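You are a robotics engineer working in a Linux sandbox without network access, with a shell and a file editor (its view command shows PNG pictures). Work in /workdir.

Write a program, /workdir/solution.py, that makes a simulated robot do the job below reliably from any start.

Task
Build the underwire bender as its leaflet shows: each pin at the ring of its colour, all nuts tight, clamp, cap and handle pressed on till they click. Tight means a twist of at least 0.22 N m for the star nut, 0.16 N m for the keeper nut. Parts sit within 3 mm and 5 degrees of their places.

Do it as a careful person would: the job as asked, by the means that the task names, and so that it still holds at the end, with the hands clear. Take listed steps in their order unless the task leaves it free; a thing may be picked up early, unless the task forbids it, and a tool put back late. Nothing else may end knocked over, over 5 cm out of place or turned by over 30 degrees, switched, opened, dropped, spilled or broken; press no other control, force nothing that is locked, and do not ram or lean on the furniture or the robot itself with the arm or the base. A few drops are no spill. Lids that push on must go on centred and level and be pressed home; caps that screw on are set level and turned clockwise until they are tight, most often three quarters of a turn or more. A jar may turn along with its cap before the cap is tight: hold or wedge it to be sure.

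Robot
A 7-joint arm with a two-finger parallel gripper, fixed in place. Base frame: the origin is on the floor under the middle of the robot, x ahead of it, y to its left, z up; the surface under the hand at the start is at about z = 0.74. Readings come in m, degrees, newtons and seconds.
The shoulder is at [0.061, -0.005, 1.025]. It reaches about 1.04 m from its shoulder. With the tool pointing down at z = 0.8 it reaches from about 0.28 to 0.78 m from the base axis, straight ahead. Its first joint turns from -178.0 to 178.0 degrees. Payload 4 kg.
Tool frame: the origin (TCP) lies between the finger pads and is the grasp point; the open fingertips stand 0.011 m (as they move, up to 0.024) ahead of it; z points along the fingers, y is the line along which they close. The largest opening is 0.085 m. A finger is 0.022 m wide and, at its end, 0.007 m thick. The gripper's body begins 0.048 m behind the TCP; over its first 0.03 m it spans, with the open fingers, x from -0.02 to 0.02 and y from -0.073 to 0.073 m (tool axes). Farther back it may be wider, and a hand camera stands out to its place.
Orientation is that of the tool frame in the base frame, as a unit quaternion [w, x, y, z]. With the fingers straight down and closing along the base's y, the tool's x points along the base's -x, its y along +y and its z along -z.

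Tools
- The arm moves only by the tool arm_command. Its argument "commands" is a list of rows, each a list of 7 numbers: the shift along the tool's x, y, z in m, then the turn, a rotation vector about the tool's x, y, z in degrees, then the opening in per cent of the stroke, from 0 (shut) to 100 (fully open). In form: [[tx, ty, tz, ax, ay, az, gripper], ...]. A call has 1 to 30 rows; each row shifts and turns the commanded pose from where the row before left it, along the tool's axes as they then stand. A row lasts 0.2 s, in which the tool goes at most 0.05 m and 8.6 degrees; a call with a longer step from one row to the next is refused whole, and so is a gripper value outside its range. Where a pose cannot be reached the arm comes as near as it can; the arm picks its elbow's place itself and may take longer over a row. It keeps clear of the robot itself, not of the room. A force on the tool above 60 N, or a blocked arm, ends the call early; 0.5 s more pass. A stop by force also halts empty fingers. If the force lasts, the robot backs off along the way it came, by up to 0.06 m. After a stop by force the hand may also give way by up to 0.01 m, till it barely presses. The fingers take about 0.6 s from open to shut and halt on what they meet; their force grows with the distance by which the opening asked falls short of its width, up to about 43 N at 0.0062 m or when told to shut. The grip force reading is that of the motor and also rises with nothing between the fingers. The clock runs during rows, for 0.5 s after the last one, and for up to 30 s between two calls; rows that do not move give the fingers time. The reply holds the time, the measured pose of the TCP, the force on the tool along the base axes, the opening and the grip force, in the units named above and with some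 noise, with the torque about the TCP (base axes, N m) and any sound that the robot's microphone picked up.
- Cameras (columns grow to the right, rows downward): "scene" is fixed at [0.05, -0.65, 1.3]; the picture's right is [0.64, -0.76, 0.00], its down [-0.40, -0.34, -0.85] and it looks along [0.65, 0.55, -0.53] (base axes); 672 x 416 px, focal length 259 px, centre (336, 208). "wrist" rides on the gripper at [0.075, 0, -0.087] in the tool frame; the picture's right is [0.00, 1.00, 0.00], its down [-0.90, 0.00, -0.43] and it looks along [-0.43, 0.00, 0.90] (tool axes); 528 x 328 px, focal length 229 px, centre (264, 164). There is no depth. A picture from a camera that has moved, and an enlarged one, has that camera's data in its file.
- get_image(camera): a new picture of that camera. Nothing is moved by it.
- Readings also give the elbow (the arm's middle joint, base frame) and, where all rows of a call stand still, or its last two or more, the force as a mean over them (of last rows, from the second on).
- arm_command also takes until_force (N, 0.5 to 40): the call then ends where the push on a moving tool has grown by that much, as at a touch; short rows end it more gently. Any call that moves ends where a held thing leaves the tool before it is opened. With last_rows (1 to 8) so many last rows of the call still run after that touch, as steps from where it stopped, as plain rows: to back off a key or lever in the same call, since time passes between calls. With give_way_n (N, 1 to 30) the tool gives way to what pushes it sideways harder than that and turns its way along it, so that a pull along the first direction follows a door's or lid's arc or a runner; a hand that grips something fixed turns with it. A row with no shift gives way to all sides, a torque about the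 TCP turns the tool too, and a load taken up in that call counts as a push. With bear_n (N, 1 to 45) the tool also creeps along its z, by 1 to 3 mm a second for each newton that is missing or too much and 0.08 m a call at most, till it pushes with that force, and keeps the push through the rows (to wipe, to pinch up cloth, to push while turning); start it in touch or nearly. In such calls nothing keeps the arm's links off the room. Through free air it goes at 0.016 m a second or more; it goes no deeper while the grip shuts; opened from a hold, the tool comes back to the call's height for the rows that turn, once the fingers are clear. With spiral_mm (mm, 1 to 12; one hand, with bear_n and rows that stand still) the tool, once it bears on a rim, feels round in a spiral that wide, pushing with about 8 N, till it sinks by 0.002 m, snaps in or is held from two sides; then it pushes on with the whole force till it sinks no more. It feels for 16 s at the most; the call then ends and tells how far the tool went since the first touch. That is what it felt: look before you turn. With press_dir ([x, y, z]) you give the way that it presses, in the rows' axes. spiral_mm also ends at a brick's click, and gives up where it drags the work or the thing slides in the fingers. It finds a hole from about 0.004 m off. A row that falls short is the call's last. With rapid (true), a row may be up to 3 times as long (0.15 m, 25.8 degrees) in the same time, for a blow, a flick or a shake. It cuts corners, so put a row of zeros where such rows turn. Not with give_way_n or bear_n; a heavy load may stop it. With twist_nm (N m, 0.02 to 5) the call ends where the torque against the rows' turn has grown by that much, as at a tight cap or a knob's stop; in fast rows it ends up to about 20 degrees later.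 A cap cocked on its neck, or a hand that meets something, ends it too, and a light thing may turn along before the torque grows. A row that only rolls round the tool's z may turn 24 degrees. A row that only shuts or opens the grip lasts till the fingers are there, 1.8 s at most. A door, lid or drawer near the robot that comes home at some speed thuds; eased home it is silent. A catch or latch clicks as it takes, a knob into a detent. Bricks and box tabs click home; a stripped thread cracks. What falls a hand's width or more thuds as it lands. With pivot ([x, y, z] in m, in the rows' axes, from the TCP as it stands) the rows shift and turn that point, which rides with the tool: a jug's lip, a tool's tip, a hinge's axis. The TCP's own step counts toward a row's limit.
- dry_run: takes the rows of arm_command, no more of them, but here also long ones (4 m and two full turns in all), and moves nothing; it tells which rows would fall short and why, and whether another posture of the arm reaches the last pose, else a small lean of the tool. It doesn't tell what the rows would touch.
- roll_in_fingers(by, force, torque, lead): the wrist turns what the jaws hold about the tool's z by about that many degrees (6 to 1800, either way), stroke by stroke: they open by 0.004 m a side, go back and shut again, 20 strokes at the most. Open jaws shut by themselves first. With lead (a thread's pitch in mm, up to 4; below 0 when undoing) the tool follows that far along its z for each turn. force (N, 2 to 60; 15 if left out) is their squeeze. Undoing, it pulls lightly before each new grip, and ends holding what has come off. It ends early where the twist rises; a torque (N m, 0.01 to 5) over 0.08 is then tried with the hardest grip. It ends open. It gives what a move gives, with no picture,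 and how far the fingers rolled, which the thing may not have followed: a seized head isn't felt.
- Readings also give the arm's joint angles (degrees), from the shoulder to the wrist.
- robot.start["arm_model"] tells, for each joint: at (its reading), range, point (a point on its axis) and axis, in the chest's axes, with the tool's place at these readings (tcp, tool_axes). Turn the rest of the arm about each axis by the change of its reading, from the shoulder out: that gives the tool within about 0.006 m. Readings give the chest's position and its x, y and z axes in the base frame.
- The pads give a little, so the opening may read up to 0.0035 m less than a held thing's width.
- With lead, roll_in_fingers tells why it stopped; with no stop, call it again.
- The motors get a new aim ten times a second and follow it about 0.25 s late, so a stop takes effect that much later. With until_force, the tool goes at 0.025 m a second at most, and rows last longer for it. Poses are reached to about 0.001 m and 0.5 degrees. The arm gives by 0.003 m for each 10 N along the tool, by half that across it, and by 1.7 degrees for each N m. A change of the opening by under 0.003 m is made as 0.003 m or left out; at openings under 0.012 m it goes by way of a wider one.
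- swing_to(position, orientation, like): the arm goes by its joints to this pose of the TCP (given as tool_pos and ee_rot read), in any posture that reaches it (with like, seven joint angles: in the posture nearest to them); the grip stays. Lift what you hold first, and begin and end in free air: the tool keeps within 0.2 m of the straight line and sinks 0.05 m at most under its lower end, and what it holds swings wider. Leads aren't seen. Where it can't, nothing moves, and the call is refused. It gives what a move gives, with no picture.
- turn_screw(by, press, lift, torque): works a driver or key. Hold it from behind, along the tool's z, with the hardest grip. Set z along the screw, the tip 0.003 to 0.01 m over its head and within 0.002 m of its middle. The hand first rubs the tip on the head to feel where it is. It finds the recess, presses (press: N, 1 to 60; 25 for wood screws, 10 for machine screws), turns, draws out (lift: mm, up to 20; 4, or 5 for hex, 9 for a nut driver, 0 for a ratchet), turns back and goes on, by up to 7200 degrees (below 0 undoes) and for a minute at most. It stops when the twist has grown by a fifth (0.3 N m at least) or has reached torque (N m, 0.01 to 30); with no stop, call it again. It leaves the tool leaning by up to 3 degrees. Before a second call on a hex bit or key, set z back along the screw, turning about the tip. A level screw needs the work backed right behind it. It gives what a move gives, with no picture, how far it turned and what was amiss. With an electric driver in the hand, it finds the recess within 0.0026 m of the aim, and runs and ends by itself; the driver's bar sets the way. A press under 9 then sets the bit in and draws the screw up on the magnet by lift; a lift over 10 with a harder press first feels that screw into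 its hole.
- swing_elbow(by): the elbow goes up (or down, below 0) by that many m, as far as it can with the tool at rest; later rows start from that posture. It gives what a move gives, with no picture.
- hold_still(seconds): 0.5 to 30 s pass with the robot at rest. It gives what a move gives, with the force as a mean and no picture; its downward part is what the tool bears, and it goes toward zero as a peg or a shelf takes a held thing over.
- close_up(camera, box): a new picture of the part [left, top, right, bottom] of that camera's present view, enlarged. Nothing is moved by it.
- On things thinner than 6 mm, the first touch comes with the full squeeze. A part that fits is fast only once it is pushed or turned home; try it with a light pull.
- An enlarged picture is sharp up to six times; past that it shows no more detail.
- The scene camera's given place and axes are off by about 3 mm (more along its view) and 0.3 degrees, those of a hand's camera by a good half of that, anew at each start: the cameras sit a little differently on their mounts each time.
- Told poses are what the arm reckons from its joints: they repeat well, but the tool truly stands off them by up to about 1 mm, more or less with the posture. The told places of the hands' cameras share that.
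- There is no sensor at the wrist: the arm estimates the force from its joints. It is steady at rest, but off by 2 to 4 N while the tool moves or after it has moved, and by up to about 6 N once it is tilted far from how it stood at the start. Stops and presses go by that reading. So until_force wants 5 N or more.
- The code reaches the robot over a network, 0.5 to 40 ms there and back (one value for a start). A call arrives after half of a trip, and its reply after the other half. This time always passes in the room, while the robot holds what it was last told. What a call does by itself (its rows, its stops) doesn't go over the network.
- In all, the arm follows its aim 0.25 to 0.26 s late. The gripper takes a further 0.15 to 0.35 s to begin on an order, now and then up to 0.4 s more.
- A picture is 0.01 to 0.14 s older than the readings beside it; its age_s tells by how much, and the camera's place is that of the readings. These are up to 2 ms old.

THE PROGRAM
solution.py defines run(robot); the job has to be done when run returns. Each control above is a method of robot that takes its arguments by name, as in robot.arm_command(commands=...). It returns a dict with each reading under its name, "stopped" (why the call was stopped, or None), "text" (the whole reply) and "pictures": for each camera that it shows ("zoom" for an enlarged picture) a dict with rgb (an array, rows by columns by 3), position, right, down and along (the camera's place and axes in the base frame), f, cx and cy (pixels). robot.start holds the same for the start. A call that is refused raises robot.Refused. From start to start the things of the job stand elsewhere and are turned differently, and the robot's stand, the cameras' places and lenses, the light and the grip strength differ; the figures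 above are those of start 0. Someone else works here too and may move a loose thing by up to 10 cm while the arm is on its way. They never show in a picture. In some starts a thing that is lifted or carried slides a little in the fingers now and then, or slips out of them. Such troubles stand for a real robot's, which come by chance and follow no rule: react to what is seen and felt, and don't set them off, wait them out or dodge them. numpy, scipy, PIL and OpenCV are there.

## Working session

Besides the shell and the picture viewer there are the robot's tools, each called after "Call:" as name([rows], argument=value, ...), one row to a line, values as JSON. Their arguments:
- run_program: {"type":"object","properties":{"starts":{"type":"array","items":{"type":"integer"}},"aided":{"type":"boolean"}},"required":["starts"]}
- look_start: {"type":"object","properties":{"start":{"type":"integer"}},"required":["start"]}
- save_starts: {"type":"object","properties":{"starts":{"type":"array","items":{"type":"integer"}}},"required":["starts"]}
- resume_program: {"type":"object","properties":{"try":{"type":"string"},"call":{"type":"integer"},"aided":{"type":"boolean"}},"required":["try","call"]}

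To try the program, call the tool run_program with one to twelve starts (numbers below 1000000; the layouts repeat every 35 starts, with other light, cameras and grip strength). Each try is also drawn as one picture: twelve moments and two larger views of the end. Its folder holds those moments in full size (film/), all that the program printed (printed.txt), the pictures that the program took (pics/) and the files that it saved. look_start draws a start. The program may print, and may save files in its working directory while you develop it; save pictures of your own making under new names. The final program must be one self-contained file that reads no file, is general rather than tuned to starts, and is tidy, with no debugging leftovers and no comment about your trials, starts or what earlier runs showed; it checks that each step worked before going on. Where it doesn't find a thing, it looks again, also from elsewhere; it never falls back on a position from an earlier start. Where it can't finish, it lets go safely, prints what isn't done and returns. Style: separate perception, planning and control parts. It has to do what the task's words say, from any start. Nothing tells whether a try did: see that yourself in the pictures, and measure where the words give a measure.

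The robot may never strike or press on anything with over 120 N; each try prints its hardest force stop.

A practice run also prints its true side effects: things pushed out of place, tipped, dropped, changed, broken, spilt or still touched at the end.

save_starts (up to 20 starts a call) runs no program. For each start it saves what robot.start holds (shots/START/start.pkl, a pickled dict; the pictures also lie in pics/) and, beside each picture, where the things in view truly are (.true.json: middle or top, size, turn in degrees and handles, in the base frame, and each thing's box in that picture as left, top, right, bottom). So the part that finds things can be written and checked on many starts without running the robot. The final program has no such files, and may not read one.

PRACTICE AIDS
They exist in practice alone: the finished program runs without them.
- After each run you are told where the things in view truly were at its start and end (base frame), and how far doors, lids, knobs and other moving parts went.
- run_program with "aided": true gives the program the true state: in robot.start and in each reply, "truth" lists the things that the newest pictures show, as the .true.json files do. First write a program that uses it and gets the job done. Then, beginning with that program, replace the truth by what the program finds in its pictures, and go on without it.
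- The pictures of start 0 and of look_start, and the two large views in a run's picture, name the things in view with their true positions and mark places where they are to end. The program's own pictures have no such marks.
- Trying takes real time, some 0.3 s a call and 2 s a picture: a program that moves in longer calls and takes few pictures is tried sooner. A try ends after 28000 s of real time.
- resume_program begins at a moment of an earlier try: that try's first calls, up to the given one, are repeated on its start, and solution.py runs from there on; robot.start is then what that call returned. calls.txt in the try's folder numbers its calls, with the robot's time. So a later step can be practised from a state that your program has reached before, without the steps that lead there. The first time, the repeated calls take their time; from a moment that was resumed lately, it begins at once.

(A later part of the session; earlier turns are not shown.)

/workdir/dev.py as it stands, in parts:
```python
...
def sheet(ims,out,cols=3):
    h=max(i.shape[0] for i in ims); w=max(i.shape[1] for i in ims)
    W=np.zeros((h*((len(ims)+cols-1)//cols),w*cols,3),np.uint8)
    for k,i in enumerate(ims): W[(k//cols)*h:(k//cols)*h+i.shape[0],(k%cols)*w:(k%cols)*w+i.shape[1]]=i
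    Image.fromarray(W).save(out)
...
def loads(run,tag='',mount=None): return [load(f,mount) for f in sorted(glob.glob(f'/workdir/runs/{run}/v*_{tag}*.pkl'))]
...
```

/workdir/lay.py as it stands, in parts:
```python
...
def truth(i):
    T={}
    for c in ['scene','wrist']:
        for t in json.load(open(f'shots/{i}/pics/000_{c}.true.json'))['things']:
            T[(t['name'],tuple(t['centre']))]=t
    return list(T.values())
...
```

Call:
resume_program(try="014_start0", call=102, aided=true)

```text
start 0: the program ran to its end; ended at 729 s after 280 calls; force stops 0; side effects: none; picture: runs/017_start0/film.png
truly, at the start (base frame, m): thrust washer middle [0.404, 0.273, 0.744], turned 179.0 degrees; bending arm middle [0.593, 0.4, 0.757], turned -18.0 degrees; black lock pin middle [0.439, 0.053, 0.766], turned -93.0 degrees; green stop pin middle [0.609, 0.003, 0.78], turned -90.0 degrees; wire former middle [0.692, 0.537, 0.751], turned -14.0 degrees; bending roller middle [0.534, 0.493, 0.747], turned -14.0 degrees; guide roller middle [0.44, -0.046, 0.747], turned -10.0 degrees; guide roller middle [0.478, 0.041, 0.747], turned -73.0 degrees; guide roller middle [0.438, 0.114, 0.747], turned -163.0 degrees; keeper plate middle [0.722, -0.105, 0.744], turned -58.0 degrees; star nut middle [0.534, 0.566, 0.749], turned 176.0 degrees; wire clamp middle [0.458, 0.455, 0.748], turned 13.0 degrees; roller cap middle [0.587, 0.575, 0.746], turned 52.0 degrees; arm handle middle [0.625, -0.05, 0.752], turned 128.0 degrees; keeper nut middle [0.511, -0.132, 0.749], turned 98.0 degrees; keeper nut middle [0.648, -0.138, 0.749], turned -113.0 degrees
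truly, at the end (base frame, m): bending arm middle [0.569, 0.128, 0.781], turned -90.0 degrees; green stop pin middle [0.609, 0.003, 0.78], turned -90.0 degrees; red stop pin middle [0.653, 0.003, 0.78], turned -90.0 degrees; wire former middle [0.569, 0.18, 0.785], turned -90.0 degrees; bending roller middle [0.57, 0.128, 0.781], turned -40.0 degrees; guide roller middle [0.529, 0.315, 0.78], turned 30.0 degrees; guide roller middle [0.53, 0.266, 0.78], turned -50.0 degrees; guide roller middle [0.504, 0.29, 0.78], turned -180.0 degrees; keeper plate middle [0.517, 0.29, 0.791], turned -90.0 degrees; star nut middle [0.569, 0.191, 0.805], turned 142.0 degrees; wire clamp middle [0.533, 0.197, 0.793], turned -60.0 degrees; roller cap middle [0.569, 0.128, 0.796], turned 51.0 degrees; arm handle middle [0.57, 0.06, 0.805], turned -136.0 degrees; keeper nut middle [0.53, 0.315, 0.809], turned -50.0 degrees; keeper nut middle [0.648, -0.138, 0.749], turned -113.0 degrees; underwire bender leaflet middle [0.81, 0.199, 0.873], turned -93.0 degrees
. 0.] z 905.1 F [0.6 0.5 2.3] M [-0.11  0.11 -0.1 ] w 31.9 gf 0.1 None {'mean force': [0.63, 0.51, 2.33]}
  post [-0.15 -0.26 -0.39] 0.0 support 0.11 [([-122.9, -39.6, 53.5], 0, -50.0), ([330.4, 77.4, -6.5], 0, -113.0)]
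red stop pin cost 0.0 [ 0. -0. -0.] [20.13  0.    0.  ] plan 0.0 s
  seen [ 0.5   1.85 -0.02] 0.0 support 0.55
  down: t=701.9 err [-216.4   146.65  113.06] z 916.0 F [1.1 0.8 1.4] M [-0.14  0.1  -0.01] w 24.0 gf 0.0 None {'mean force': [1.21, 0.76, 1.45]}
  grip: t=703.0 err [-216.4   146.65  113.16] z 916.1 F [1.1 0.9 1.5] M [-0.16  0.11 -0.01] w 0.0 gf 34.4 None {'mean force': [1.07, 0.86, 1.5]}
  lift: t=703.9 err [-217.6   144.75  104.76] z 957.7 F [ 1.1 -1.4  1.3] M [0.22 0.22 0.01] w 0.0 gf 34.7 None {'out of reach, approached as far as the arm can': 'row 2 (row 2: joint 6, 7 at its end (1 is at the shoulder); short by 0.009 m and 0.0 degrees)'}
  in hand [-0. -0.  0.] [ 0. -0. -0.] support 0.01 w 0.0
  plate [-0.21 -1.13 -0.02] support 0.89
   trim 2 [ 24.74 258.75 -60.77] 2.16
  lower: t=711.1 err [ -72.71 -779.96   -0.63] z 902.3 F [2.3 1.3 2.5] M [-0.12  0.24  0.  ] w 0.0 gf 34.5 None 
   left [ -24.24 -258.15   -0.93]
  open: t=712.4 err [ -72.71 -779.96   -0.63] z 902.3 F [2.3 1.3 2.6] M [-0.13  0.24  0.  ] w 24.0 gf 0.0 None {'mean force': [2.32, 1.3, 2.53]}
  post [ 0.34 -0.28 -1.36] 0.0 support 0.07 []
green stop pin cost 0.0 [ 0. -0. -0.] [10.13  0.    0.  ] plan 0.0 s
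  seen [ 2.13 -0.29 -0.04] 0.0 support 0.59
  down: t=717.3 err [-175.63  147.39  120.58] z 923.5 F [1.  0.4 1.8] M [ 0.02  0.2  -0.05] w 24.0 gf 0.0 None {'mean force': [0.98, 0.37, 1.81]}
  grip: t=718.4 err [-175.53  147.39  120.58] z 923.5 F [0.8 0.4 1.9] M [ 0.02  0.18 -0.06] w 0.0 gf 34.4 None {'mean force': [0.95, 0.34, 1.87]}
  lift: t=719.3 err [-177.33  145.59  112.48] z 965.4 F [1.  0.4 0.9] M [0.04 0.18 0.06] w 0.0 gf 34.1 None {'out of reach, approached as far as the arm can': 'row 2 (row 2: joint 6, 7 at its end (1 is at the shoulder); short by 0.009 m and 0.0 degrees)'}
  in hand [ 0. -0.  0.] [-0. -0.  0.] support 0.02 w 0.0
  plate [ 0.09 -1.1   0.02] support 0.89
   trim 2 [ 51.91 178.15 -53.92] 2.41
  lower: t=726.2 err [-157.32 -535.66   -0.28] z 910.2 F [ 1.7 -1.   0.4] M [ 0.34  0.28 -0.11] w 0.0 gf 34.7 None 
   left [ -52.61 -177.55   -0.18]
  open: t=727.3 err [-157.22 -535.86   -0.28] z 910.2 F [ 1.4 -1.3  2.7] M [ 0.35  0.21 -0.13] w 24.0 gf 0.0 None {'mean force': [1.41, -1.14, 2.23]}
  post [-0.22  0.21  0.8 ] 0.0 support 0.12 []
```

```bash
cd /workdir && cut -c1-330 runs/017_start0/printed.txt | head -150
```

```text
    ['moment: [-0.13, 0.32, 0.04]', 'grip_width: 0.0485', 'grasp_force: 0.2', 'joint angles: [20.5, 44.0, 0.5, 82.7, -1.0, 53.2, -21.1]', 'fingers rolled: 12.0', 'strokes: 2', 'stopped: the twist at the wrist rose to the torque asked for']
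  roll: t=330.8 err [0. 0. 0.] z 830.6 F [1.9 1.2 0.2] M [-0.13  0.32  0.04] w 48.5 gf 0.2 the twist at the wrist rose to the torque asked for {'mean force': [1.85, 1.28, 0.42], 'fingers rolled': 12.0, 'strokes': 2}
   truth [([1.2, -0.9, 49.5], 0, 142.0)]
  post [ 0.42 -0.36  0.12] 0.0 support 0.78 [([1.2, -0.9, 49.5], 0, 142.0)]
bending roller cost 13.1 [120. -10.  -0.] [ 94.02 -10.    -0.  ] plan 0.6 s
  seen [ 0.61  0.79 -0.54] 0.0 support 0.76
  down: t=341.4 err [-0.1  -0.15  0.14] z 767.3 F [0.6 2.  2.1] M [-0.27  0.32  0.04] w 32.4 gf 0.0 None {'mean force': [0.85, 2.11, 2.05]}
  grip: t=342.5 err [ 0.   -0.05  0.24] z 767.4 F [0.6 1.9 2.3] M [-0.25  0.3   0.04] w 23.5 gf 42.9 None {'mean force': [0.61, 1.98, 2.23]}
  lift: t=343.4 err [-0.2  -0.25  1.24] z 818.4 F [ 1.4  0.1 -1.4] M [-0.04  0.22 -0.02] w 23.5 gf 42.5 None 
  in hand [-0.38  0.11  0.12] [-0.16 -0.49  0.  ] support 0.75 w 0.0235
  plate [ 0.15 -0.3   0.26] support 0.88
  carrier [-0.01  0.17 -0.03] 0.01 support 0.93
   trim 2 [0.12 0.38 0.21] 0.23
  lower: t=353.9 err [-0.37  0.46  0.79] z 801.3 F [ 0.  -0.5  3.7] M [0.22 0.05 0.08] w 23.5 gf 42.9 None 
   left [-0.22  0.22 -0.01]
  open: t=355.0 err [-0.27  0.36 -0.31] z 800.2 F [-0.1  0.3  3.2] M [0.05 0.04 0.05] w 32.4 gf 0.1 None {'mean force': [-0.29, -0.13, 3.68]}
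  post [-0.16  0.22  0.65] 0.0 support 0.86 [([64.2, -1.0, 25.5], 0, -40.0)]
wire clamp cost 3.5 [50. -0. -0.] [-23.04  -0.     0.  ] plan 0.1 s
  seen [-0.39  1.33 -0.2 ] 0.0 support 0.81
  down: t=363.5 err [0.49 0.67 0.4 ] z 768.1 F [2.1 0.7 2.2] M [-0.23  0.44  0.07] w 26.4 gf 0.0 None {'mean force': [2.12, 0.52, 2.15]}
  grip: t=364.6 err [0.39 0.57 0.4 ] z 768.1 F [ 1.8 -0.8  0.7] M [-0.01  0.4   0.07] w 17.5 gf 42.7 None {'mean force': [1.97, -0.39, 1.04]}
  lift: t=365.5 err [ 0.39 -0.23  0.9 ] z 818.6 F [-0.5  0.1  0.4] M [-0.08  0.1   0.  ] w 17.5 gf 42.7 None 
  in hand [0.2  0.33 0.07] [-0.79 -0.93  0.01] support 0.64 w 0.0175
  plate [ 0.09 -0.12  0.26] support 0.83
  carrier [-0.12  0.14 -0.1 ] 0.06 support 0.88
   trim 2 [-0.79  0.35  0.17] 0.35
  lower: t=375.3 err [0. 0. 0.] z 813.8 F [1.  1.1 2.3] M [-0.15  0.19  0.1 ] w 17.5 gf 42.6 stopped in row 1: the force on the tool changed by as much as was asked; the commanded pose now lies on the row's line, as far along as the tool got {'stopped in row 1': "the force on the tool changed by as much as was asked; the command
   left [-0.21 -0.25  0.83]
   truth [([-5.9, -35.9, 70.5], 0, -60.0)]
  post [-0.46 -0.23  0.23] 0.0 support 0.74 [([-5.9, -35.9, 38.5], 0, -60.0)]
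  lower: t=381.7 err [0. 0. 0.] z 825.9 F [ 1.5 -0.8  2.5] M [-0.04  0.26  0.08] w 0.0 gf 33.1 stopped in row 1: the force on the tool changed by as much as was asked; the commanded pose now lies on the row's line, as far along as the tool got {'stopped in row 1': "the force on the tool changed by as much as was asked; the comma
   left [0.4  0.68 1.1 ]
  push: t=382.9 err [0.2 0.2 2.4] z 825.8 F [ 0.3 -0.8  7.4] M [-0.14  0.29  0.06] w 0.0 gf 32.5 None {'mean force': [0.24, -0.7, 7.29]}
     left [0.6  0.88 1.  ]
  push: t=384.0 err [0.2 0.1 4.8] z 825.7 F [ 0.2 -0.4 10.3] M [-0.13  0.29  0.07] w 0.0 gf 33.6 None {'mean force': [0.16, -0.35, 10.32]}
     left [0.6  0.78 0.9 ]
  push: t=385.1 err [0.2 0.1 7.2] z 825.6 F [-1.4 -1.  15.7] M [-0.16  0.34  0.06] w 0.0 gf 33.2 None {'mean force': [-1.31, -0.94, 15.29]}
     left [0.6  0.78 0.8 ]
  push: t=386.2 err [0.2 0.1 9.7] z 825.6 F [-2.4 -1.4 19.2] M [-0.18  0.38  0.06] w 0.0 gf 33.4 None {'mean force': [-2.46, -1.4, 19.12]}
     left [0.6  0.78 0.8 ]
  push: t=387.3 err [ 0.2  0.1 12.1] z 825.5 F [-3.5 -1.7 22.8] M [-0.2   0.41  0.06] w 0.0 gf 32.6 None {'mean force': [-3.48, -1.79, 22.69]}
     left [0.6  0.78 0.7 ]
  push: t=388.4 err [ 0.   0.  13.4] z 824.3 F [-5.  -2.  26.9] M [-0.21  0.45  0.06] w 0.0 gf 32.9 None {'mean force': [-5.04, -2.04, 27.08], 'heard': 'snap'}
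     left [ 0.4   0.68 -0.5 ]
   truth [([-5.9, -36.9, 37.5], 1, -60.0)]
  ease: t=389.6 err [ 0.   0.  -0.7] z 825.6 F [2.1 0.6 1. ] M [-0.16  0.38  0.03] w 0.0 gf 34.8 None {'mean force': [1.9, 0.57, 1.56]}
  open: t=390.9 err [ 0.   0.  -0.7] z 825.6 F [2.  0.6 1.1] M [-0.16  0.36  0.02] w 25.9 gf 0.0 None {'mean force': [2.07, 0.57, 1.13]}
  post [-0.    0.03 -0.41] 0.0 support 0.83 [([-4.9, -36.9, 37.5], 0, -60.0)]
arm handle stage cost 38.0 [113.  -0.  -0.] [-10.  -0.   0.] [ 0.59 -0.08  0.76] plan 0.8 s
  seen [ 1.19  1.55 -0.15] -1.51 support 0.85
  down: t=402.1 err [-0.7  -0.49 -1.01] z 758.5 F [1.  2.3 1.5] M [-0.45  0.24  0.01] w 70.3 gf 0.1 None {'mean force': [0.95, 2.09, 1.67]}
  grip: t=403.7 err [-0.6  -0.59 -0.61] z 758.9 F [0.5 1.8 0.9] M [-0.39  0.16  0.01] w 61.9 gf 42.0 None {'mean force': [0.65, 1.98, 1.17]}
  lift: t=404.6 err [-0.4  -0.19 -0.21] z 809.3 F [1.8 0.6 0.1] M [-0.08  0.41  0.  ] w 61.9 gf 42.4 None 
  in hand [0.27 1.02 0.53] [-1.02  1.01  0.01] support 0.77 w 0.0619
   to [-9.98 -0.82  1.02]
  lower: t=410.8 err [ 0.12 -0.28  0.17] z 759.3 F [ 2.  -0.7  3.9] M [0.05 0.29 0.01] w 61.9 gf 42.1 None 
   left [ 0.12 -0.28 -0.06]
arm handle stage cost 31.1 [80. 45. -0.] [-150.  -45.   -0.] [ 0.57 -0.09  0.79] plan 1.5 s
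  seen [ 0.2   0.61 -0.46] 0.4 support 0.78
  down: t=421.0 err [-0.3  -0.43 -0.36] z 765.0 F [1.  0.7 1.8] M [-0.33  0.19  0.3 ] w 34.1 gf 0.0 None {'mean force': [0.85, 0.56, 1.78]}
  grip: t=422.1 err [-0.3  -0.43 -0.26] z 765.1 F [0.6 0.7 2.2] M [-0.35  0.18  0.28] w 25.2 gf 42.5 None {'mean force': [0.87, 0.67, 2.04]}
  lift: t=423.1 err [-1.1  -0.03 -0.46] z 814.9 F [0.7 0.1 1.7] M [-0.26  0.1   0.17] w 25.2 gf 42.5 None 
  in hand [-1.44  0.1   1.21] [-0.21 -3.04  0.  ] support 0.70 w 0.0252
   to [-150.1   -41.91    0.21]
  lower: t=432.9 err [ 0.46 -1.06  1.14] z 790.1 F [2.5 0.1 5.9] M [-0.26  0.51  0.24] w 25.2 gf 43.3 None 
   left [ 0.46 -1.06  0.52]
arm handle cost 0.0 [-10.  -0.  -0.] [10.02  0.    0.  ] plan 1.8 s
  seen [ 0.23 -0.71  0.1 ] 0.0 support 0.73
  down: t=443.7 err [-0.12 -0.42 -0.89] z 788.8 F [ 1.6 -1.   2.4] M [ 0.19  0.34 -0.11] w 33.1 gf 0.2 None {'mean force': [1.89, -0.96, 2.55]}
  grip: t=444.9 err [-0.12 -0.62 -0.79] z 788.9 F [ 1.3 -0.2  1.2] M [ 0.05  0.25 -0.1 ] w 24.7 gf 43.3 None {'mean force': [1.38, -0.32, 1.48]}
  lift: t=445.8 err [ 0.08 -0.92 -0.19] z 839.5 F [0.9 0.4 1.1] M [-0.12  0.15  0.01] w 24.7 gf 42.8 None 
  in hand [-0.13  0.08 -0.02] [0.09 1.87 0.  ] support 0.74 w 0.0247
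  plate [ 0.01 -0.54  0.28] support 0.83
  carrier [0.06 0.29 0.02] -0.02 support 0.85
   trim 2 [-0.27 -0.34  0.07] 0.33
  lower: t=454.4 err [0. 0. 0.] z 825.5 F [ 0.4  0.1 -0.2] M [-0.03  0.   -0.15] w 24.7 gf 42.6 stopped in row 1: the force on the tool changed by as much as was asked; the commanded pose now lies on the row's line, as far along as the tool got {'stopped in row 1': "the force on the tool changed by as much as was asked; the comm
   left [-0.33  0.14  2.93]
   truth [([132.2, -1.2, 92.5], 0, -138.0)]
  post [0.06 0.32 1.05] 0.0 support 0.76 [([132.2, -1.2, 50.5], 0, -136.0)]
  lower: t=460.9 err [0. 0. 0.] z 861.4 F [ 0.2 -1.2  2. ] M [ 0.19  0.13 -0.04] w 0.0 gf 34.2 stopped in row 1: the force on the tool changed by as much as was asked; the commanded pose now lies on the row's line, as far along as the tool got {'stopped in row 1': "the force on the tool changed by as much as was asked; the comma
   left [1.05 0.3  1.85]
  push: t=462.0 err [-0.2  0.1  2.3] z 861.2 F [0.3 0.2 6.3] M [-0.06  0.19 -0.07] w 0.0 gf 33.1 None {'mean force': [0.39, 0.21, 6.05]}
     left [0.85 0.4  1.65]
  push: t=463.1 err [-0.3  0.2  4.7] z 861.1 F [ 0.8 -0.2  9.1] M [-0.04  0.32 -0.06] w 0.0 gf 33.0 None {'mean force': [0.09, -0.15, 9.48]}
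     left [0.75 0.5  1.55]
  push: t=464.2 err [-0.5  0.   6.2] z 860.1 F [ 0.1 -1.  13.4] M [ 0.05  0.37 -0.01] w 0.0 gf 33.2 None {'mean force': [0.02, -1.1, 13.47], 'heard': 'snap'}
     left [0.55 0.3  0.55]
   truth [([132.2, -1.2, 49.5], 0, -136.0)]
  ease: t=465.4 err [-0.9 -0.1 -0.7] z 861.4 F [ 1.3  0.  -0.2] M [-0.06  0.25 -0.04] w 0.0 gf 33.6 None {'mean force': [1.76, -0.4, 0.6]}
  open: t=466.7 err [-0.8 -0.1 -0.7] z 861.4 F [ 1.3  0.  -0.2] M [-0.06  0.26 -0.04] w 34.1 gf 0.1 None {'mean force': [1.29, -0.02, -0.18]}
  post [0.21 0.06 0.4 ] 0.0 support 0.70 [([132.2, -1.2, 49.5], 0, -136.0)]
roller cap stage cost 7.1 [50. 20. -0.] [ 8. 20. -0.] [0.46 0.42 0.77] plan 0.1 s
  seen [ 0.62  0.57 -0.09] 0.0 support 0.86
  down: t=476.3 err [-0.61  0.47  0.25] z 769.4 F [2.  0.2 1.7] M [-0.08  0.37  0.09] w 24.0 gf 0.1 None {'mean force': [2.19, 0.22, 1.7]}
  grip: t=477.4 err [-0.51  0.57  0.45] z 769.6 F [2.2 0.7 2. ] M [-0.13  0.41  0.08] w 16.1 gf 43.1 None {'mean force': [2.08, 0.43, 1.83]}
  lift: t=478.3 err [-0.51  0.07  0.55] z 819.7 F [ 2.4 -0.8 -0.6] M [0.09 0.36 0.18] w 16.1 gf 42.5 None 
  in hand [-0.03  0.09 -0.04] [ 0.08 -0.31 -0.  ] support 0.74 w 0.0161
   to [ 8.11 20.15 -0.08]
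  lower: t=482.7 err [0.23 0.41 0.19] z 769.4 F [3.1 0.3 3.4] M [-0.16  0.48  0.01] w 16.1 gf 42.8 None 
   left [ 0.23  0.41 -0.25]
roller cap cost 8.4 [50. -0. -0.] [90.  0. -0.] plan 0.3 s
  seen [ 0.5   0.18 -0.27] 0.0 support 0.81
  down: t=490.8 err [-0.09  0.26 -0.3 ] z 766.4 F [2.8 0.  2.1] M [ 0.06  0.51 -0.04] w 24.5 gf 0.1 None {'mean force': [2.67, 0.19, 1.96]}
  grip: t=492.0 err [ 0.01  0.36 -0.2 ] z 766.5 F [2.9 0.1 2.4] M [ 0.05  0.52 -0.03] w 15.6 gf 43.4 None {'mean force': [2.78, 0.12, 2.15]}
  lift: t=492.9 err [ 0.11  0.06 -0.6 ] z 816.1 F [ 0.  -0.7  0. ] M [ 0.1   0.   -0.05] w 15.6 gf 43.0 None 
  in hand [-0.68  0.09  0.03] [-0.1  -1.11 -0.  ] support 0.67 w 0.0156
  plate [ 0.13 -0.07  0.33] support 0.83
  carrier [-0.12  0.02 -0.  ] -0.13 support 0.75
   trim 2 [ 0.42  0.31 -0.53] 0.24
  lower: t=502.2 err [0. 0. 0.] z 816.7 F [ 1.8 -1.3  1.5] M [0.12 0.27 0.1 ] w 15.6 gf 42.4 stopped in row 1: the force on the tool changed by as much as was asked; the commanded pose now lies on the row's line, as far along as the tool got {'stopped in row 1': "the force on the tool changed by as much as was asked; the command
   left [-0.32 -0.61  2.03]
   truth [([64.2, -1.0, 70.5], 0, 50.0)]
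  push: t=503.3 err [0.3 0.  2.3] z 816.5 F [ 0.5 -1.7  6.3] M [0.09 0.31 0.1 ] w 15.6 gf 42.7 None {'mean force': [0.42, -1.64, 6.01]}
     left [-0.02 -0.61  1.83]
  push: t=504.4 err [0.4 0.  4.8] z 816.5 F [ 0.  -2.9  9.6] M [0.07 0.31 0.1 ] w 15.6 gf 43.1 None {'mean force': [0.1, -2.8, 9.62]}
     left [ 0.08 -0.61  1.83]
  push: t=505.5 err [0.4 0.  7.2] z 816.4 F [-1.1 -3.1 13.2] M [0.05 0.35 0.1 ] w 15.6 gf 42.5 None {'mean force': [-1.13, -3.17, 13.18]}
     left [ 0.08 -0.61  1.73]
  push: t=506.6 err [0.5 0.  9.6] z 816.3 F [-2.8 -3.6 18.4] M [0.05 0.39 0.11] w 15.6 gf 42.9 None {'mean force': [-2.87, -3.71, 18.4]}
     left [ 0.18 -0.61  1.63]
  push: t=507.8 err [ 0.5  0.  12. ] z 816.2 F [-3.8 -4.1 21.7] M [0.07 0.42 0.1 ] w 15.6 gf 42.8 None {'mean force': [-3.9, -4.02, 21.75]}
     left [ 0.18 -0.61  1.53]
  push: t=508.9 err [ 0.5  0.  13.4] z 815.1 F [-5.  -3.4 24.9] M [-0.1   0.53  0.11] w 15.6 gf 42.6 None {'mean force': [-4.96, -3.52, 24.81], 'heard': 'snap'}
     left [ 0.18 -0.61  0.43]
   truth [([64.2, -1.0, 40.5], 0, 51.0)]
  ease: t=510.0 err [ 0.5  0.  -2. ] z 815.1 F [ 4.5 -0.8 -2.8] M [-0.03  0.26  0.11] w 15.6 gf 43.4 None {'mean force': [4.54, -0.81, -2.4]}
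  open: t=511.6 err [ 0.5  0.  -2. ] z 815.1 F [2.1 0.1 0.4] M [0.   0.35 0.13] w 24.5 gf 0.0 None {'mean force': [2.25, -0.06, 0.46]}
  post [0.42 0.06 1.44] 0.0 support 0.79 [([64.2, -1.0, 40.5], 0, 51.0)]
guide roller cost 0.3 [-10.  -0.  -0.] [30.13  0.    0.  ] plan 0.0 s
  seen [ 1.    0.1  -0.16] 0.0 support 0.79
  down: t=521.0 err [-0.2   0.2   0.11] z 766.1 F [2.5 0.1 1.2] M [0.   0.41 0.05] w 32.4 gf 0.1 None {'mean force': [2.35, 0.06, 0.94]}
  grip: t=522.1 err [-0.2   0.2   0.21] z 766.2 F [2.4 0.1 1.2] M [0.   0.4  0.05] w 22.8 gf 42.6 None {'mean force': [2.46, 0.18, 1.25]}
  lift: t=523.0 err [-0.3   0.3   0.81] z 816.8 F [ 0.8 -0.3  1. ] M [-0.09  0.18  0.05] w 22.8 gf 42.1 None 
  in hand [-0.25  0.09  0.15] [ 0.06 -0.14  0.  ] support 0.67 w 0.0228
  plate [-0.15 -0.32  0.08] support 0.76
   trim 2 [-0.03 -0.54  1.21] 0.34
  lower: t=532.9 err [-0.29  0.15 -0.32] z 799.0 F [2.3 0.1 4.5] M [0.04 0.24 0.03] w 22.8 gf 42.8 None 
   left [-0.57  0.04 -0.11]
  open: t=534.0 err [-0.59  0.05 -1.12] z 798.2 F [ 1.7 -0.3  3.7] M [0.06 0.28 0.05] w 31.9 gf 0.1 None {'mean force': [1.78, -0.2, 4.07]}
  post [ 0.11 -0.42  1.4 ] 0.0 support 0.79 [([-122.9, -40.6, 24.5], 0, 30.0), ([151.0, -92.2, -8.5], 0, -73.0), ([77.9, -132.1, -8.5], 0, -163.0)]
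guide roller cost 0.3 [-20.  -0.  -0.] [3.13 0.   0.  ] plan 0.1 s
  seen [ 0.72  0.58 -0.14] 0.0 support 0.78
  down: t=542.2 err [0.18 0.22 0.19] z 766.2 F [2.2 1.3 1.5] M [-0.08  0.35 -0.01] w 31.9 gf 0.1 None {'mean force': [2.25, 1.31, 1.57]}
  grip: t=543.4 err [0.28 0.22 0.29] z 766.3 F [2.2 1.2 2. ] M [-0.05  0.34 -0.02] w 24.0 gf 43.2 None {'mean force': [2.2, 1.2, 1.73]}
  lift: t=544.3 err [0.08 0.02 0.49] z 816.5 F [1.3 0.3 1. ] M [-0.04  0.27 -0.04] w 24.0 gf 42.9 None 
  in hand [-0.3   0.06  0.22] [ 0.32 -0.33  0.  ] support 0.73 w 0.024
  plate [-0.    0.21  0.07] support 0.85
   trim 0 [0.24 0.04 0.76] 0.15
  lower: t=550.0 err [0.06 0.06 0.28] z 799.3 F [ 0.9 -1.4  3.9] M [0.04 0.13 0.04] w 24.0 gf 43.0 None 
   left [0.06 0.06 0.04]
```

View /workdir/runs/017_start0/film.png

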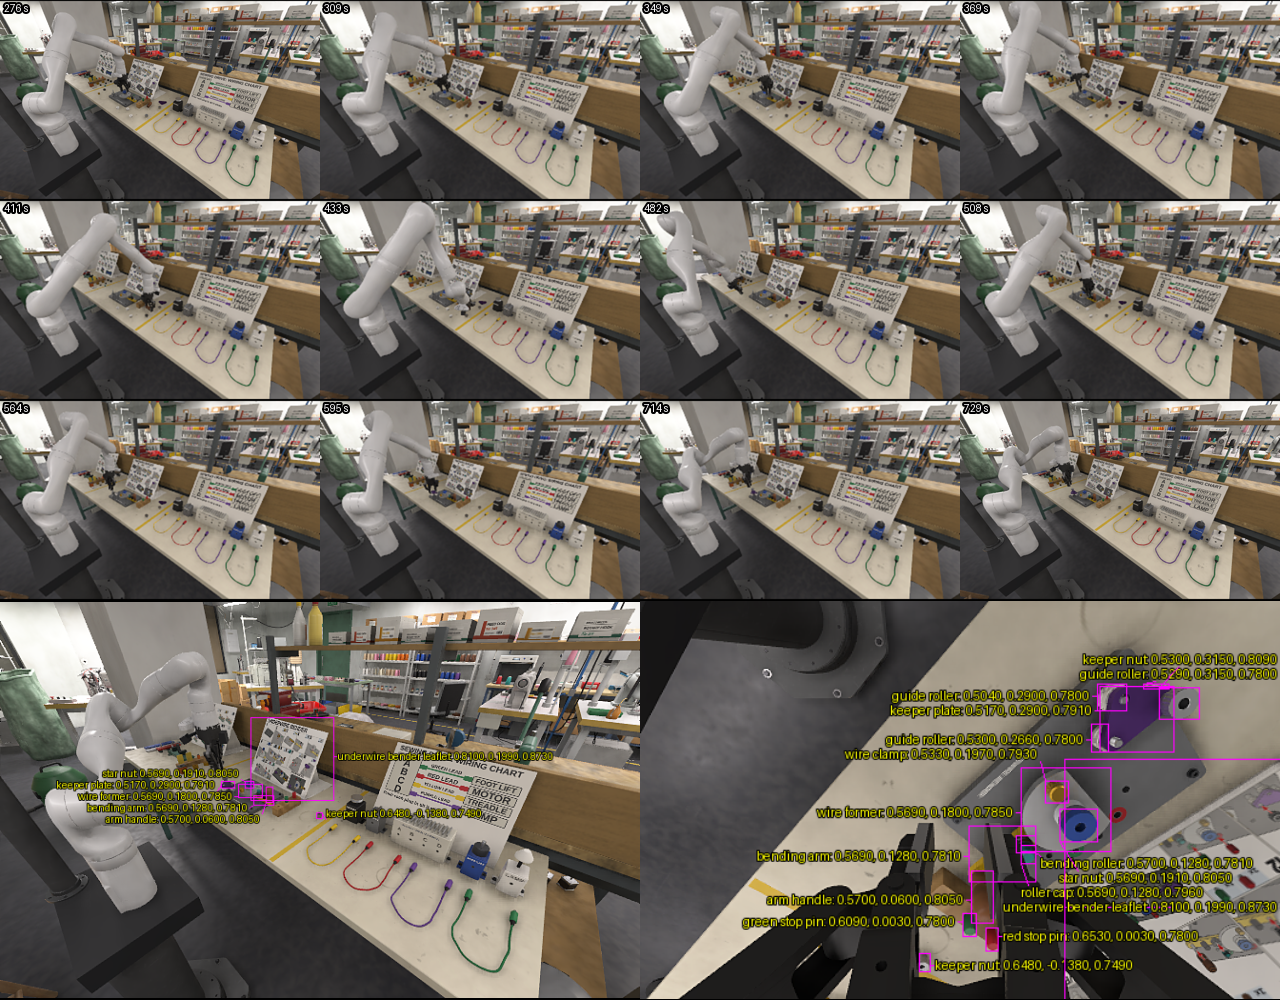

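```bash
cd /workdir && cut -c1-420 runs/017_start0/printed.txt | sed -n '151,215p'; grep -n "roll_in" -A3 runs/017_start0/calls.txt | cut -c1-200 | tail -20
```

```text
  open: t=551.1 err [-0.14 -0.04 -0.92] z 798.1 F [1.5 0.  2.5] M [-0.05  0.29  0.04] w 32.9 gf 0.0 None {'mean force': [1.05, -0.43, 3.05]}
  post [-0.42  0.12  0.86] 0.0 support 0.81 [([-122.9, -40.6, 24.5], 0, 30.0), ([-73.9, -39.7, 24.5], 0, -50.0), ([77.9, -132.1, -8.5], 0, -163.0)]
guide roller cost 20.7 [ 20. -10.  -0.] [  3.13 -10.     0.  ] plan 0.7 s
  seen [ 1.33  0.48 -0.11] 0.0 support 0.81
  down: t=559.6 err [-0.43  0.03 -0.09] z 767.5 F [0.3 0.2 2.6] M [0.01 0.08 0.01] w 32.9 gf 0.0 None {'mean force': [0.38, 0.23, 2.5]}
  grip: t=560.9 err [-0.33  0.03  0.01] z 767.6 F [0.4 0.1 2.8] M [0.01 0.08 0.01] w 23.3 gf 42.9 None {'mean force': [0.42, 0.19, 2.67]}
  lift: t=561.9 err [-0.33  0.63  0.71] z 818.3 F [ 1.6 -0.2  1.2] M [ 0.08  0.31 -0.11] w 23.3 gf 43.0 None 
  in hand [-0.25  0.13  0.02] [0.01 0.26 0.  ] support 0.63 w 0.0233
  plate [-0.37  0.14 -0.08] support 0.85
   trim 2 [-0.51  0.42  0.32] 0.25
  lower: t=570.6 err [-0.07  0.    1.26] z 800.7 F [ 1.5 -0.4  5.2] M [ 0.07  0.31 -0.08] w 23.3 gf 42.6 None 
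   left [ 0.41 -0.62  0.58]
  open: t=571.7 err [-0.27 -0.1  -1.14] z 798.3 F [1.6 0.7 2.3] M [-0.03  0.13 -0.07] w 31.9 gf 0.0 None {'mean force': [1.49, 0.28, 3.36]}
  post [ 0.28 -0.16  0.26] 0.0 support 0.79 [([-122.9, -40.6, 24.5], 0, 30.0), ([-73.9, -39.7, 24.5], 0, -50.0), ([-98.0, -65.7, 24.5], 0, -179.0)]
keeper plate cost 3.8 [-58.  -0.  -0.] [-89.87  -0.     0.  ] plan 0.0 s
  seen [ 0.97  0.21 -0.45] -0.14 support 0.92
  down: t=581.6 err [0.35 0.17 0.01] z 762.9 F [2.3 0.2 2.5] M [ 0.05  0.34 -0.07] w 54.0 gf 0.1 None {'mean force': [2.3, 0.14, 2.41]}
  grip: t=583.2 err [0.55 0.17 0.31] z 763.2 F [2.3 0.2 2.7] M [ 0.04  0.35 -0.06] w 46.1 gf 42.8 None {'mean force': [2.28, 0.19, 2.67]}
  lift: t=584.1 err [ 0.65 -0.23  1.01] z 813.9 F [ 0.7 -0.2  1.3] M [0.09 0.08 0.08] w 46.1 gf 43.0 None 
  in hand [-0.18  0.36 -0.02] [0.24 0.   0.14] support 0.88 w 0.0461
  plate [-0.11  0.25  0.56] support 0.86
   trim 2 [ 0.32  0.15 -0.53] 0.06
  lower: t=594.6 err [ 0.73 -0.61  1.06] z 810.3 F [ 2.  -0.2  3.6] M [0.16 0.45 0.04] w 46.1 gf 42.3 None 
   left [ 0.08  0.15 -0.47]
  open: t=595.6 err [ 0.53 -0.61 -0.04] z 809.2 F [2.3 0.7 1.4] M [0.01 0.39 0.03] w 54.7 gf 0.1 None {'mean force': [1.97, 0.46, 2.25]}
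  post [-0.5  -0.15  0.07] -0.33 support 0.89 [([-97.9, -52.7, 35.5], 0, -90.0)]
keeper nut cost 0.0 [-20.  -0.  -0.] [22.13  0.    0.  ] plan 0.0 s
  seen [ 0.88  0.26 -0.64] 0.0 support 0.60
  down: t=604.4 err [ 0.12 -0.26 -0.44] z 769.1 F [1.6 1.5 1.8] M [-0.27  0.3  -0.02] w 31.7 gf 0.1 None {'mean force': [1.28, 1.2, 1.68]}
  grip: t=605.5 err [ 0.42 -0.06  0.46] z 770.0 F [ 0.8 -0.4 -0.4] M [ 0.08  0.17 -0.06] w 23.5 gf 43.3 None {'mean force': [1.18, 0.11, 0.26]}
  lift: t=606.5 err [-0.18 -0.16  0.26] z 819.8 F [ 1.7 -0.4  0.8] M [0.06 0.36 0.  ] w 23.5 gf 42.9 None 
  in hand [-0.06  0.28  0.02] [-0.47 -0.01  0.02] support 0.59 w 0.0235
  plate [-0.03 -0.03  0.03] support 0.80
   trim 2 [-0.59 -0.32 -0.08] 0.2
  lower: t=616.2 err [0. 0. 0.] z 831.6 F [ 1.6 -0.1  1.3] M [ 0.06  0.26 -0.1 ] w 22.8 gf 42.9 stopped in row 1: the force on the tool changed by as much as was asked; the commanded pose now lies on the row's line, as far along as the tool got {'stopped in row 1': "the force on the tool changed by as much as was asked; the commanded pose now lies on the row's line, as far along as the tool got"}
   left [0.59 0.02 6.38]
    ['moment: [-0.08, 0.29, 0.03]', 'grip_width: 0.0343', 'grasp_force: 0.1', 'joint angles: [55.3, 50.8, 40.8, 79.9, -35.3, 61.0, -166.2]', 'fingers rolled: 900.0', 'strokes: 6']
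  roll: t=677.2 err [0. 0. 0.] z 828.0 F [1.5 0.9 2.7] M [-0.08  0.29  0.03] w 34.3 gf 0.1 None {'mean force': [1.53, 0.92, 2.72], 'fingers rolled': 900.0, 'strokes': 6}
   truth [([-122.9, -39.6, 53.5], 0, -50.0), ([330.4, 77.4, -6.5], 0, -113.0)]
  open: t=678.4 err [0. 0. 0.] z 828.0 F [1.5 0.9 2.7] M [-0.07  0.3   0.03] w 31.7 gf 0.1 None {'mean force': [1.51, 0.92, 2.75]}
  post [-0.43  1.16  3.12] 0.0 support 0.58 [([-122.9, -39.6, 53.5], 0, -50.0), ([330.4, 77.4, -6.5], 0, -113.0)]
keeper nut cost 0.0 [-10.  -0.  -0.] [43.13  0.    0.  ] plan 0.0 s
  seen [0. 0. 0.] 0.0 support 0.00
  down: t=685.9 err [-200.5   283.2    81.12] z 851.3 F [ 1.2 -0.2  0.8] M [0.13 0.15 0.03] w 31.7 gf 0.0 None {'mean force': [1.31, -0.31, 0.75]}
  grip: t=687.0 err [-200.5   283.2    81.22] z 851.4 F [ 1.2 -0.3  0.8] M [0.15 0.14 0.03] w 0.0 gf 34.0 None {'mean force': [1.25, -0.23, 0.8]}
  lift: t=688.7 err [-201.1   283.2    81.22] z 901.4 F [ 1.4  0.7 -0.4] M [-0.08  0.33 -0.12] w 0.0 gf 33.9 None 
  in hand [-0.  0.  0.] [-0. -0. -0.] support 0.00 w 0.0
  plate [-0.32 -0.96 -0.07] support 0.87
   trim 2 [-143.21  357.14    4.57] 1.21
  lower: t=694.0 err [  437.84 -1080.41     0.23] z 905.2 F [0.6 0.5 2.3] M [-0.11  0.11 -0.09] w 0.0 gf 33.8 None 
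   left [ 143.81 -357.34   -0.67]
    ['moment: [-0.12, 0.11, -0.09]', 'grip_width: 0.0', 'grasp_force: 34.9', 'joint angles: [64.8, 82.6, 122.5, 108.5, -71.6, 117.2, -175.1]', 'fingers rolled: 0.0', 'strokes: 0', 'stopped: the jaws are shut, and hold nothing']
  roll: t=696.1 err [0. 0. 0.] z 905.1 F [0.6 0.5 2.3] M [-0.12  0.11 -0.09] w 0.0 gf 34.9 the jaws are shut, and hold nothing {'mean force': [0.63, 0.5, 2.33], 'fingers rolled': 0.0, 'strokes': 0}
   truth [([-122.9, -39.6, 53.5], 0, -50.0), ([330.4, 77.4, -6.5], 0, -113.0)]
  open: t=697.2 err [0. 0. 0.] z 905.1 F [0.6 0.5 2.3] M [-0.11  0.11 -0.1 ] w 31.9 gf 0.1 None {'mean force': [0.63, 0.51, 2.33]}
  post [-0.15 -0.26 -0.39] 0.0 support 0.11 [([-122.9, -39.6, 53.5], 0, -50.0), ([330.4, 77.4, -6.5], 0, -113.0)]
red stop pin cost 0.0 [ 0. -0. -0.] [20.13  0.    0.  ] plan 0.0 s
  seen [ 0.5   1.85 -0.02] 0.0 support 0.55
  down: t=701.9 err [-216.4   146.65  113.06] z 916.0 F [1.1 0.8 1.4] M [-0.14  0.1  -0.01] w 24.0 gf 0.0 None {'mean force': [1.21, 0.76, 1.45]}
  grip: t=703.0 err [-216.4   146.65  113.16] z 916.1 F [1.1 0.9 1.5] M [-0.16  0.11 -0.01] w 0.0 gf 34.4 None {'mean force': [1.07, 0.86, 1.5]}
  lift: t=703.9 err [-217.6   144.75  104.76] z 957.7 F [ 1.1 -1.4  1.3] M [0.22 0.22 0.01] w 0.0 gf 34.7 None {'out of reach, approached as far as the arm can': 'row 2 (row 2: joint 6, 7 at its end (1 is at the shoulder); short by 0.009 m and 0.0 degrees)'}
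  in hand [-0. -0.  0.] [ 0. -0. -0.] support 0.01 w 0.0
  plate [-0.21 -1.13 -0.02] support 0.89
   trim 2 [ 24.74 258.75 -60.77] 2.16
  lower: t=711.1 err [ -72.71 -779.96   -0.63] z 902.3 F [2.3 1.3 2.5] M [-0.12  0.24  0.  ] w 0.0 gf 34.5 None 
97-97 211.2 s close_up
98:98 243.8 s roll_in_fingers
99-99 243.8 s close_up
100:100 276.4 s roll_in_fingers
101-101 276.4 s close_up
102:102 308.9 s roll_in_fingers
103:103 330.8 s roll_in_fingers
104-104 330.8 s close_up
105-105 332.3 s arm_command
106-106 332.3 s close_up
--
324:324 677.2 s roll_in_fingers
325-325 677.2 s close_up
326-326 678.4 s arm_command
327-327 679.8 s arm_command
--
344:344 696.1 s roll_in_fingers
345-345 696.1 s close_up
346-346 697.2 s arm_command
347-347 697.9 s arm_command
```

```bash
cd /workdir && python3 -c "
from dev import *
V=loads('010_start7','survey')
sheet([v.rgb.astype(np.uint8) for v in V],'v/a.png',3)
print(V[0].truth if not isinstance(V[0].truth,dict) else V[0].truth.keys())
" | cut -c1-1500; cat lay.py exp/layouts.py
```

```text
[{'name': 'thrust washer', 'centre': [0.411, 0.349, 0.744], 'size': [0.038, 0.036, 0.008], 'yaw': -33.0, 'tilt': 0, 'foot_top_z': [0.74, 0.748]}, {'name': 'bending arm', 'centre': [0.602, 0.386, 0.757], 'size': [0.164, 0.036, 0.034], 'yaw': 0.0, 'tilt': 0, 'foot_top_z': [0.74, 0.774]}, {'name': 'black lock pin', 'centre': [0.514, 0.074, 0.758], 'size': [0.016, 0.016, 0.053], 'yaw': -159.0, 'tilt': 115, 'foot_top_z': [0.737, 0.779]}, {'name': 'green stop pin', 'centre': [0.609, 0.003, 0.78], 'size': [0.016, 0.016, 0.035], 'yaw': -90.0, 'tilt': 0, 'foot_top_z': [0.763, 0.798]}, {'name': 'red stop pin', 'centre': [0.653, 0.003, 0.78], 'size': [0.016, 0.016, 0.035], 'yaw': -90.0, 'tilt': 0, 'foot_top_z': [0.763, 0.798]}, {'name': 'wire former', 'centre': [0.617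, 0.499, 0.751], 'size': [0.076, 0.1, 0.022], 'yaw': 129.0, 'tilt': 0, 'foot_top_z': [0.74, 0.762]}, {'name': 'bending roller', 'centre': [0.397, 0.537, 0.747], 'size': [0.024, 0.023, 0.014], 'yaw': 15.0, 'tilt': 0, 'foot_top_z': [0.74, 0.754]}, {'name': 'guide roller', 'centre': [0.465, 0.291, 0.747], 'size': [0.024, 0.023, 0.014], 'yaw': 84.0, 'tilt': 0, 'foot_top_z': [0.74, 0.754]}, {'name': 'guide roller', 'centre': [0.41, 0.204, 0.747], 'size': [0.024, 0.023, 0.014], 'yaw': -54.0, 'tilt': 0, 'foot_top_z': [0.74, 0.754]}, {'name': 'guide roller', 'centre': [0.477, 0.015, 0.747], 'size': [0.024, 0.023, 0.014], 'yaw': 106.0, 'tilt': 0, 'foot_top_z': [0.74, 0.754]}, {'name': 'keeper plate', 'centre': [0.429, 0.111, 0.744],
import json,collections,numpy as np
def truth(i):
    T={}
    for c in ['scene','wrist']:
        for t in json.load(open(f'shots/{i}/pics/000_{c}.true.json'))['things']:
            T[(t['name'],tuple(t['centre']))]=t
    return list(T.values())
if __name__=='__main__':
    D=collections.defaultdict(list)
    for i in range(35):
        for t in truth(i): D[t['name']].append((i,t))
    for n,L in list(D.items())[14:]:
        print(n,len(L),L[0])
    for n in ['bending arm','wire former','arm handle','green stop pin','red stop pin','black lock pin']:
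        print(n,' '.join(f"{i}:({t['centre'][0]:.2f},{t['centre'][1]:.2f},{t['yaw']:.0f}{',T%d'%t['tilt'] if t['tilt'] and n!='arm handle' else ''}{',UP' if not t['tilt'] and n=='arm handle' else ''})" for i,t in D[n]))
from dev import *
from lay import truth
def plate_of(i):
    T=truth(i); g=[t for t in T if t['name']=='green stop pin']; r=[t for t in T if t['name']=='red stop pin']
    if g: return flat(*g[0]['centre'][:2],0.756,g[0]['yaw'])@flat(-0.189,-0.0395,0)
    return flat(*r[0]['centre'][:2],0.756,r[0]['yaw'])@flat(-0.189,-0.0835,0)
if __name__=='__main__':
    ims=[]
    for i in range(35):
        P=plate_of(i); print(i,P[:2,3],round(yaw_of(P)),end=' | ')
        s=pickle.load(open(f'shots/{i}/start.pkl','rb')); v=View(s['pictures']['wrist'],toolpose(s),MOUNT,s['grip_width'])
        im=ortho(v,P,-16,-560,560,-260,330,0.36,0); cv2.putText(im,str(i),(3,14),0,0.5,(255,0,255)); ims.append(im)
    sheet(ims,'v/a.png',5)
```

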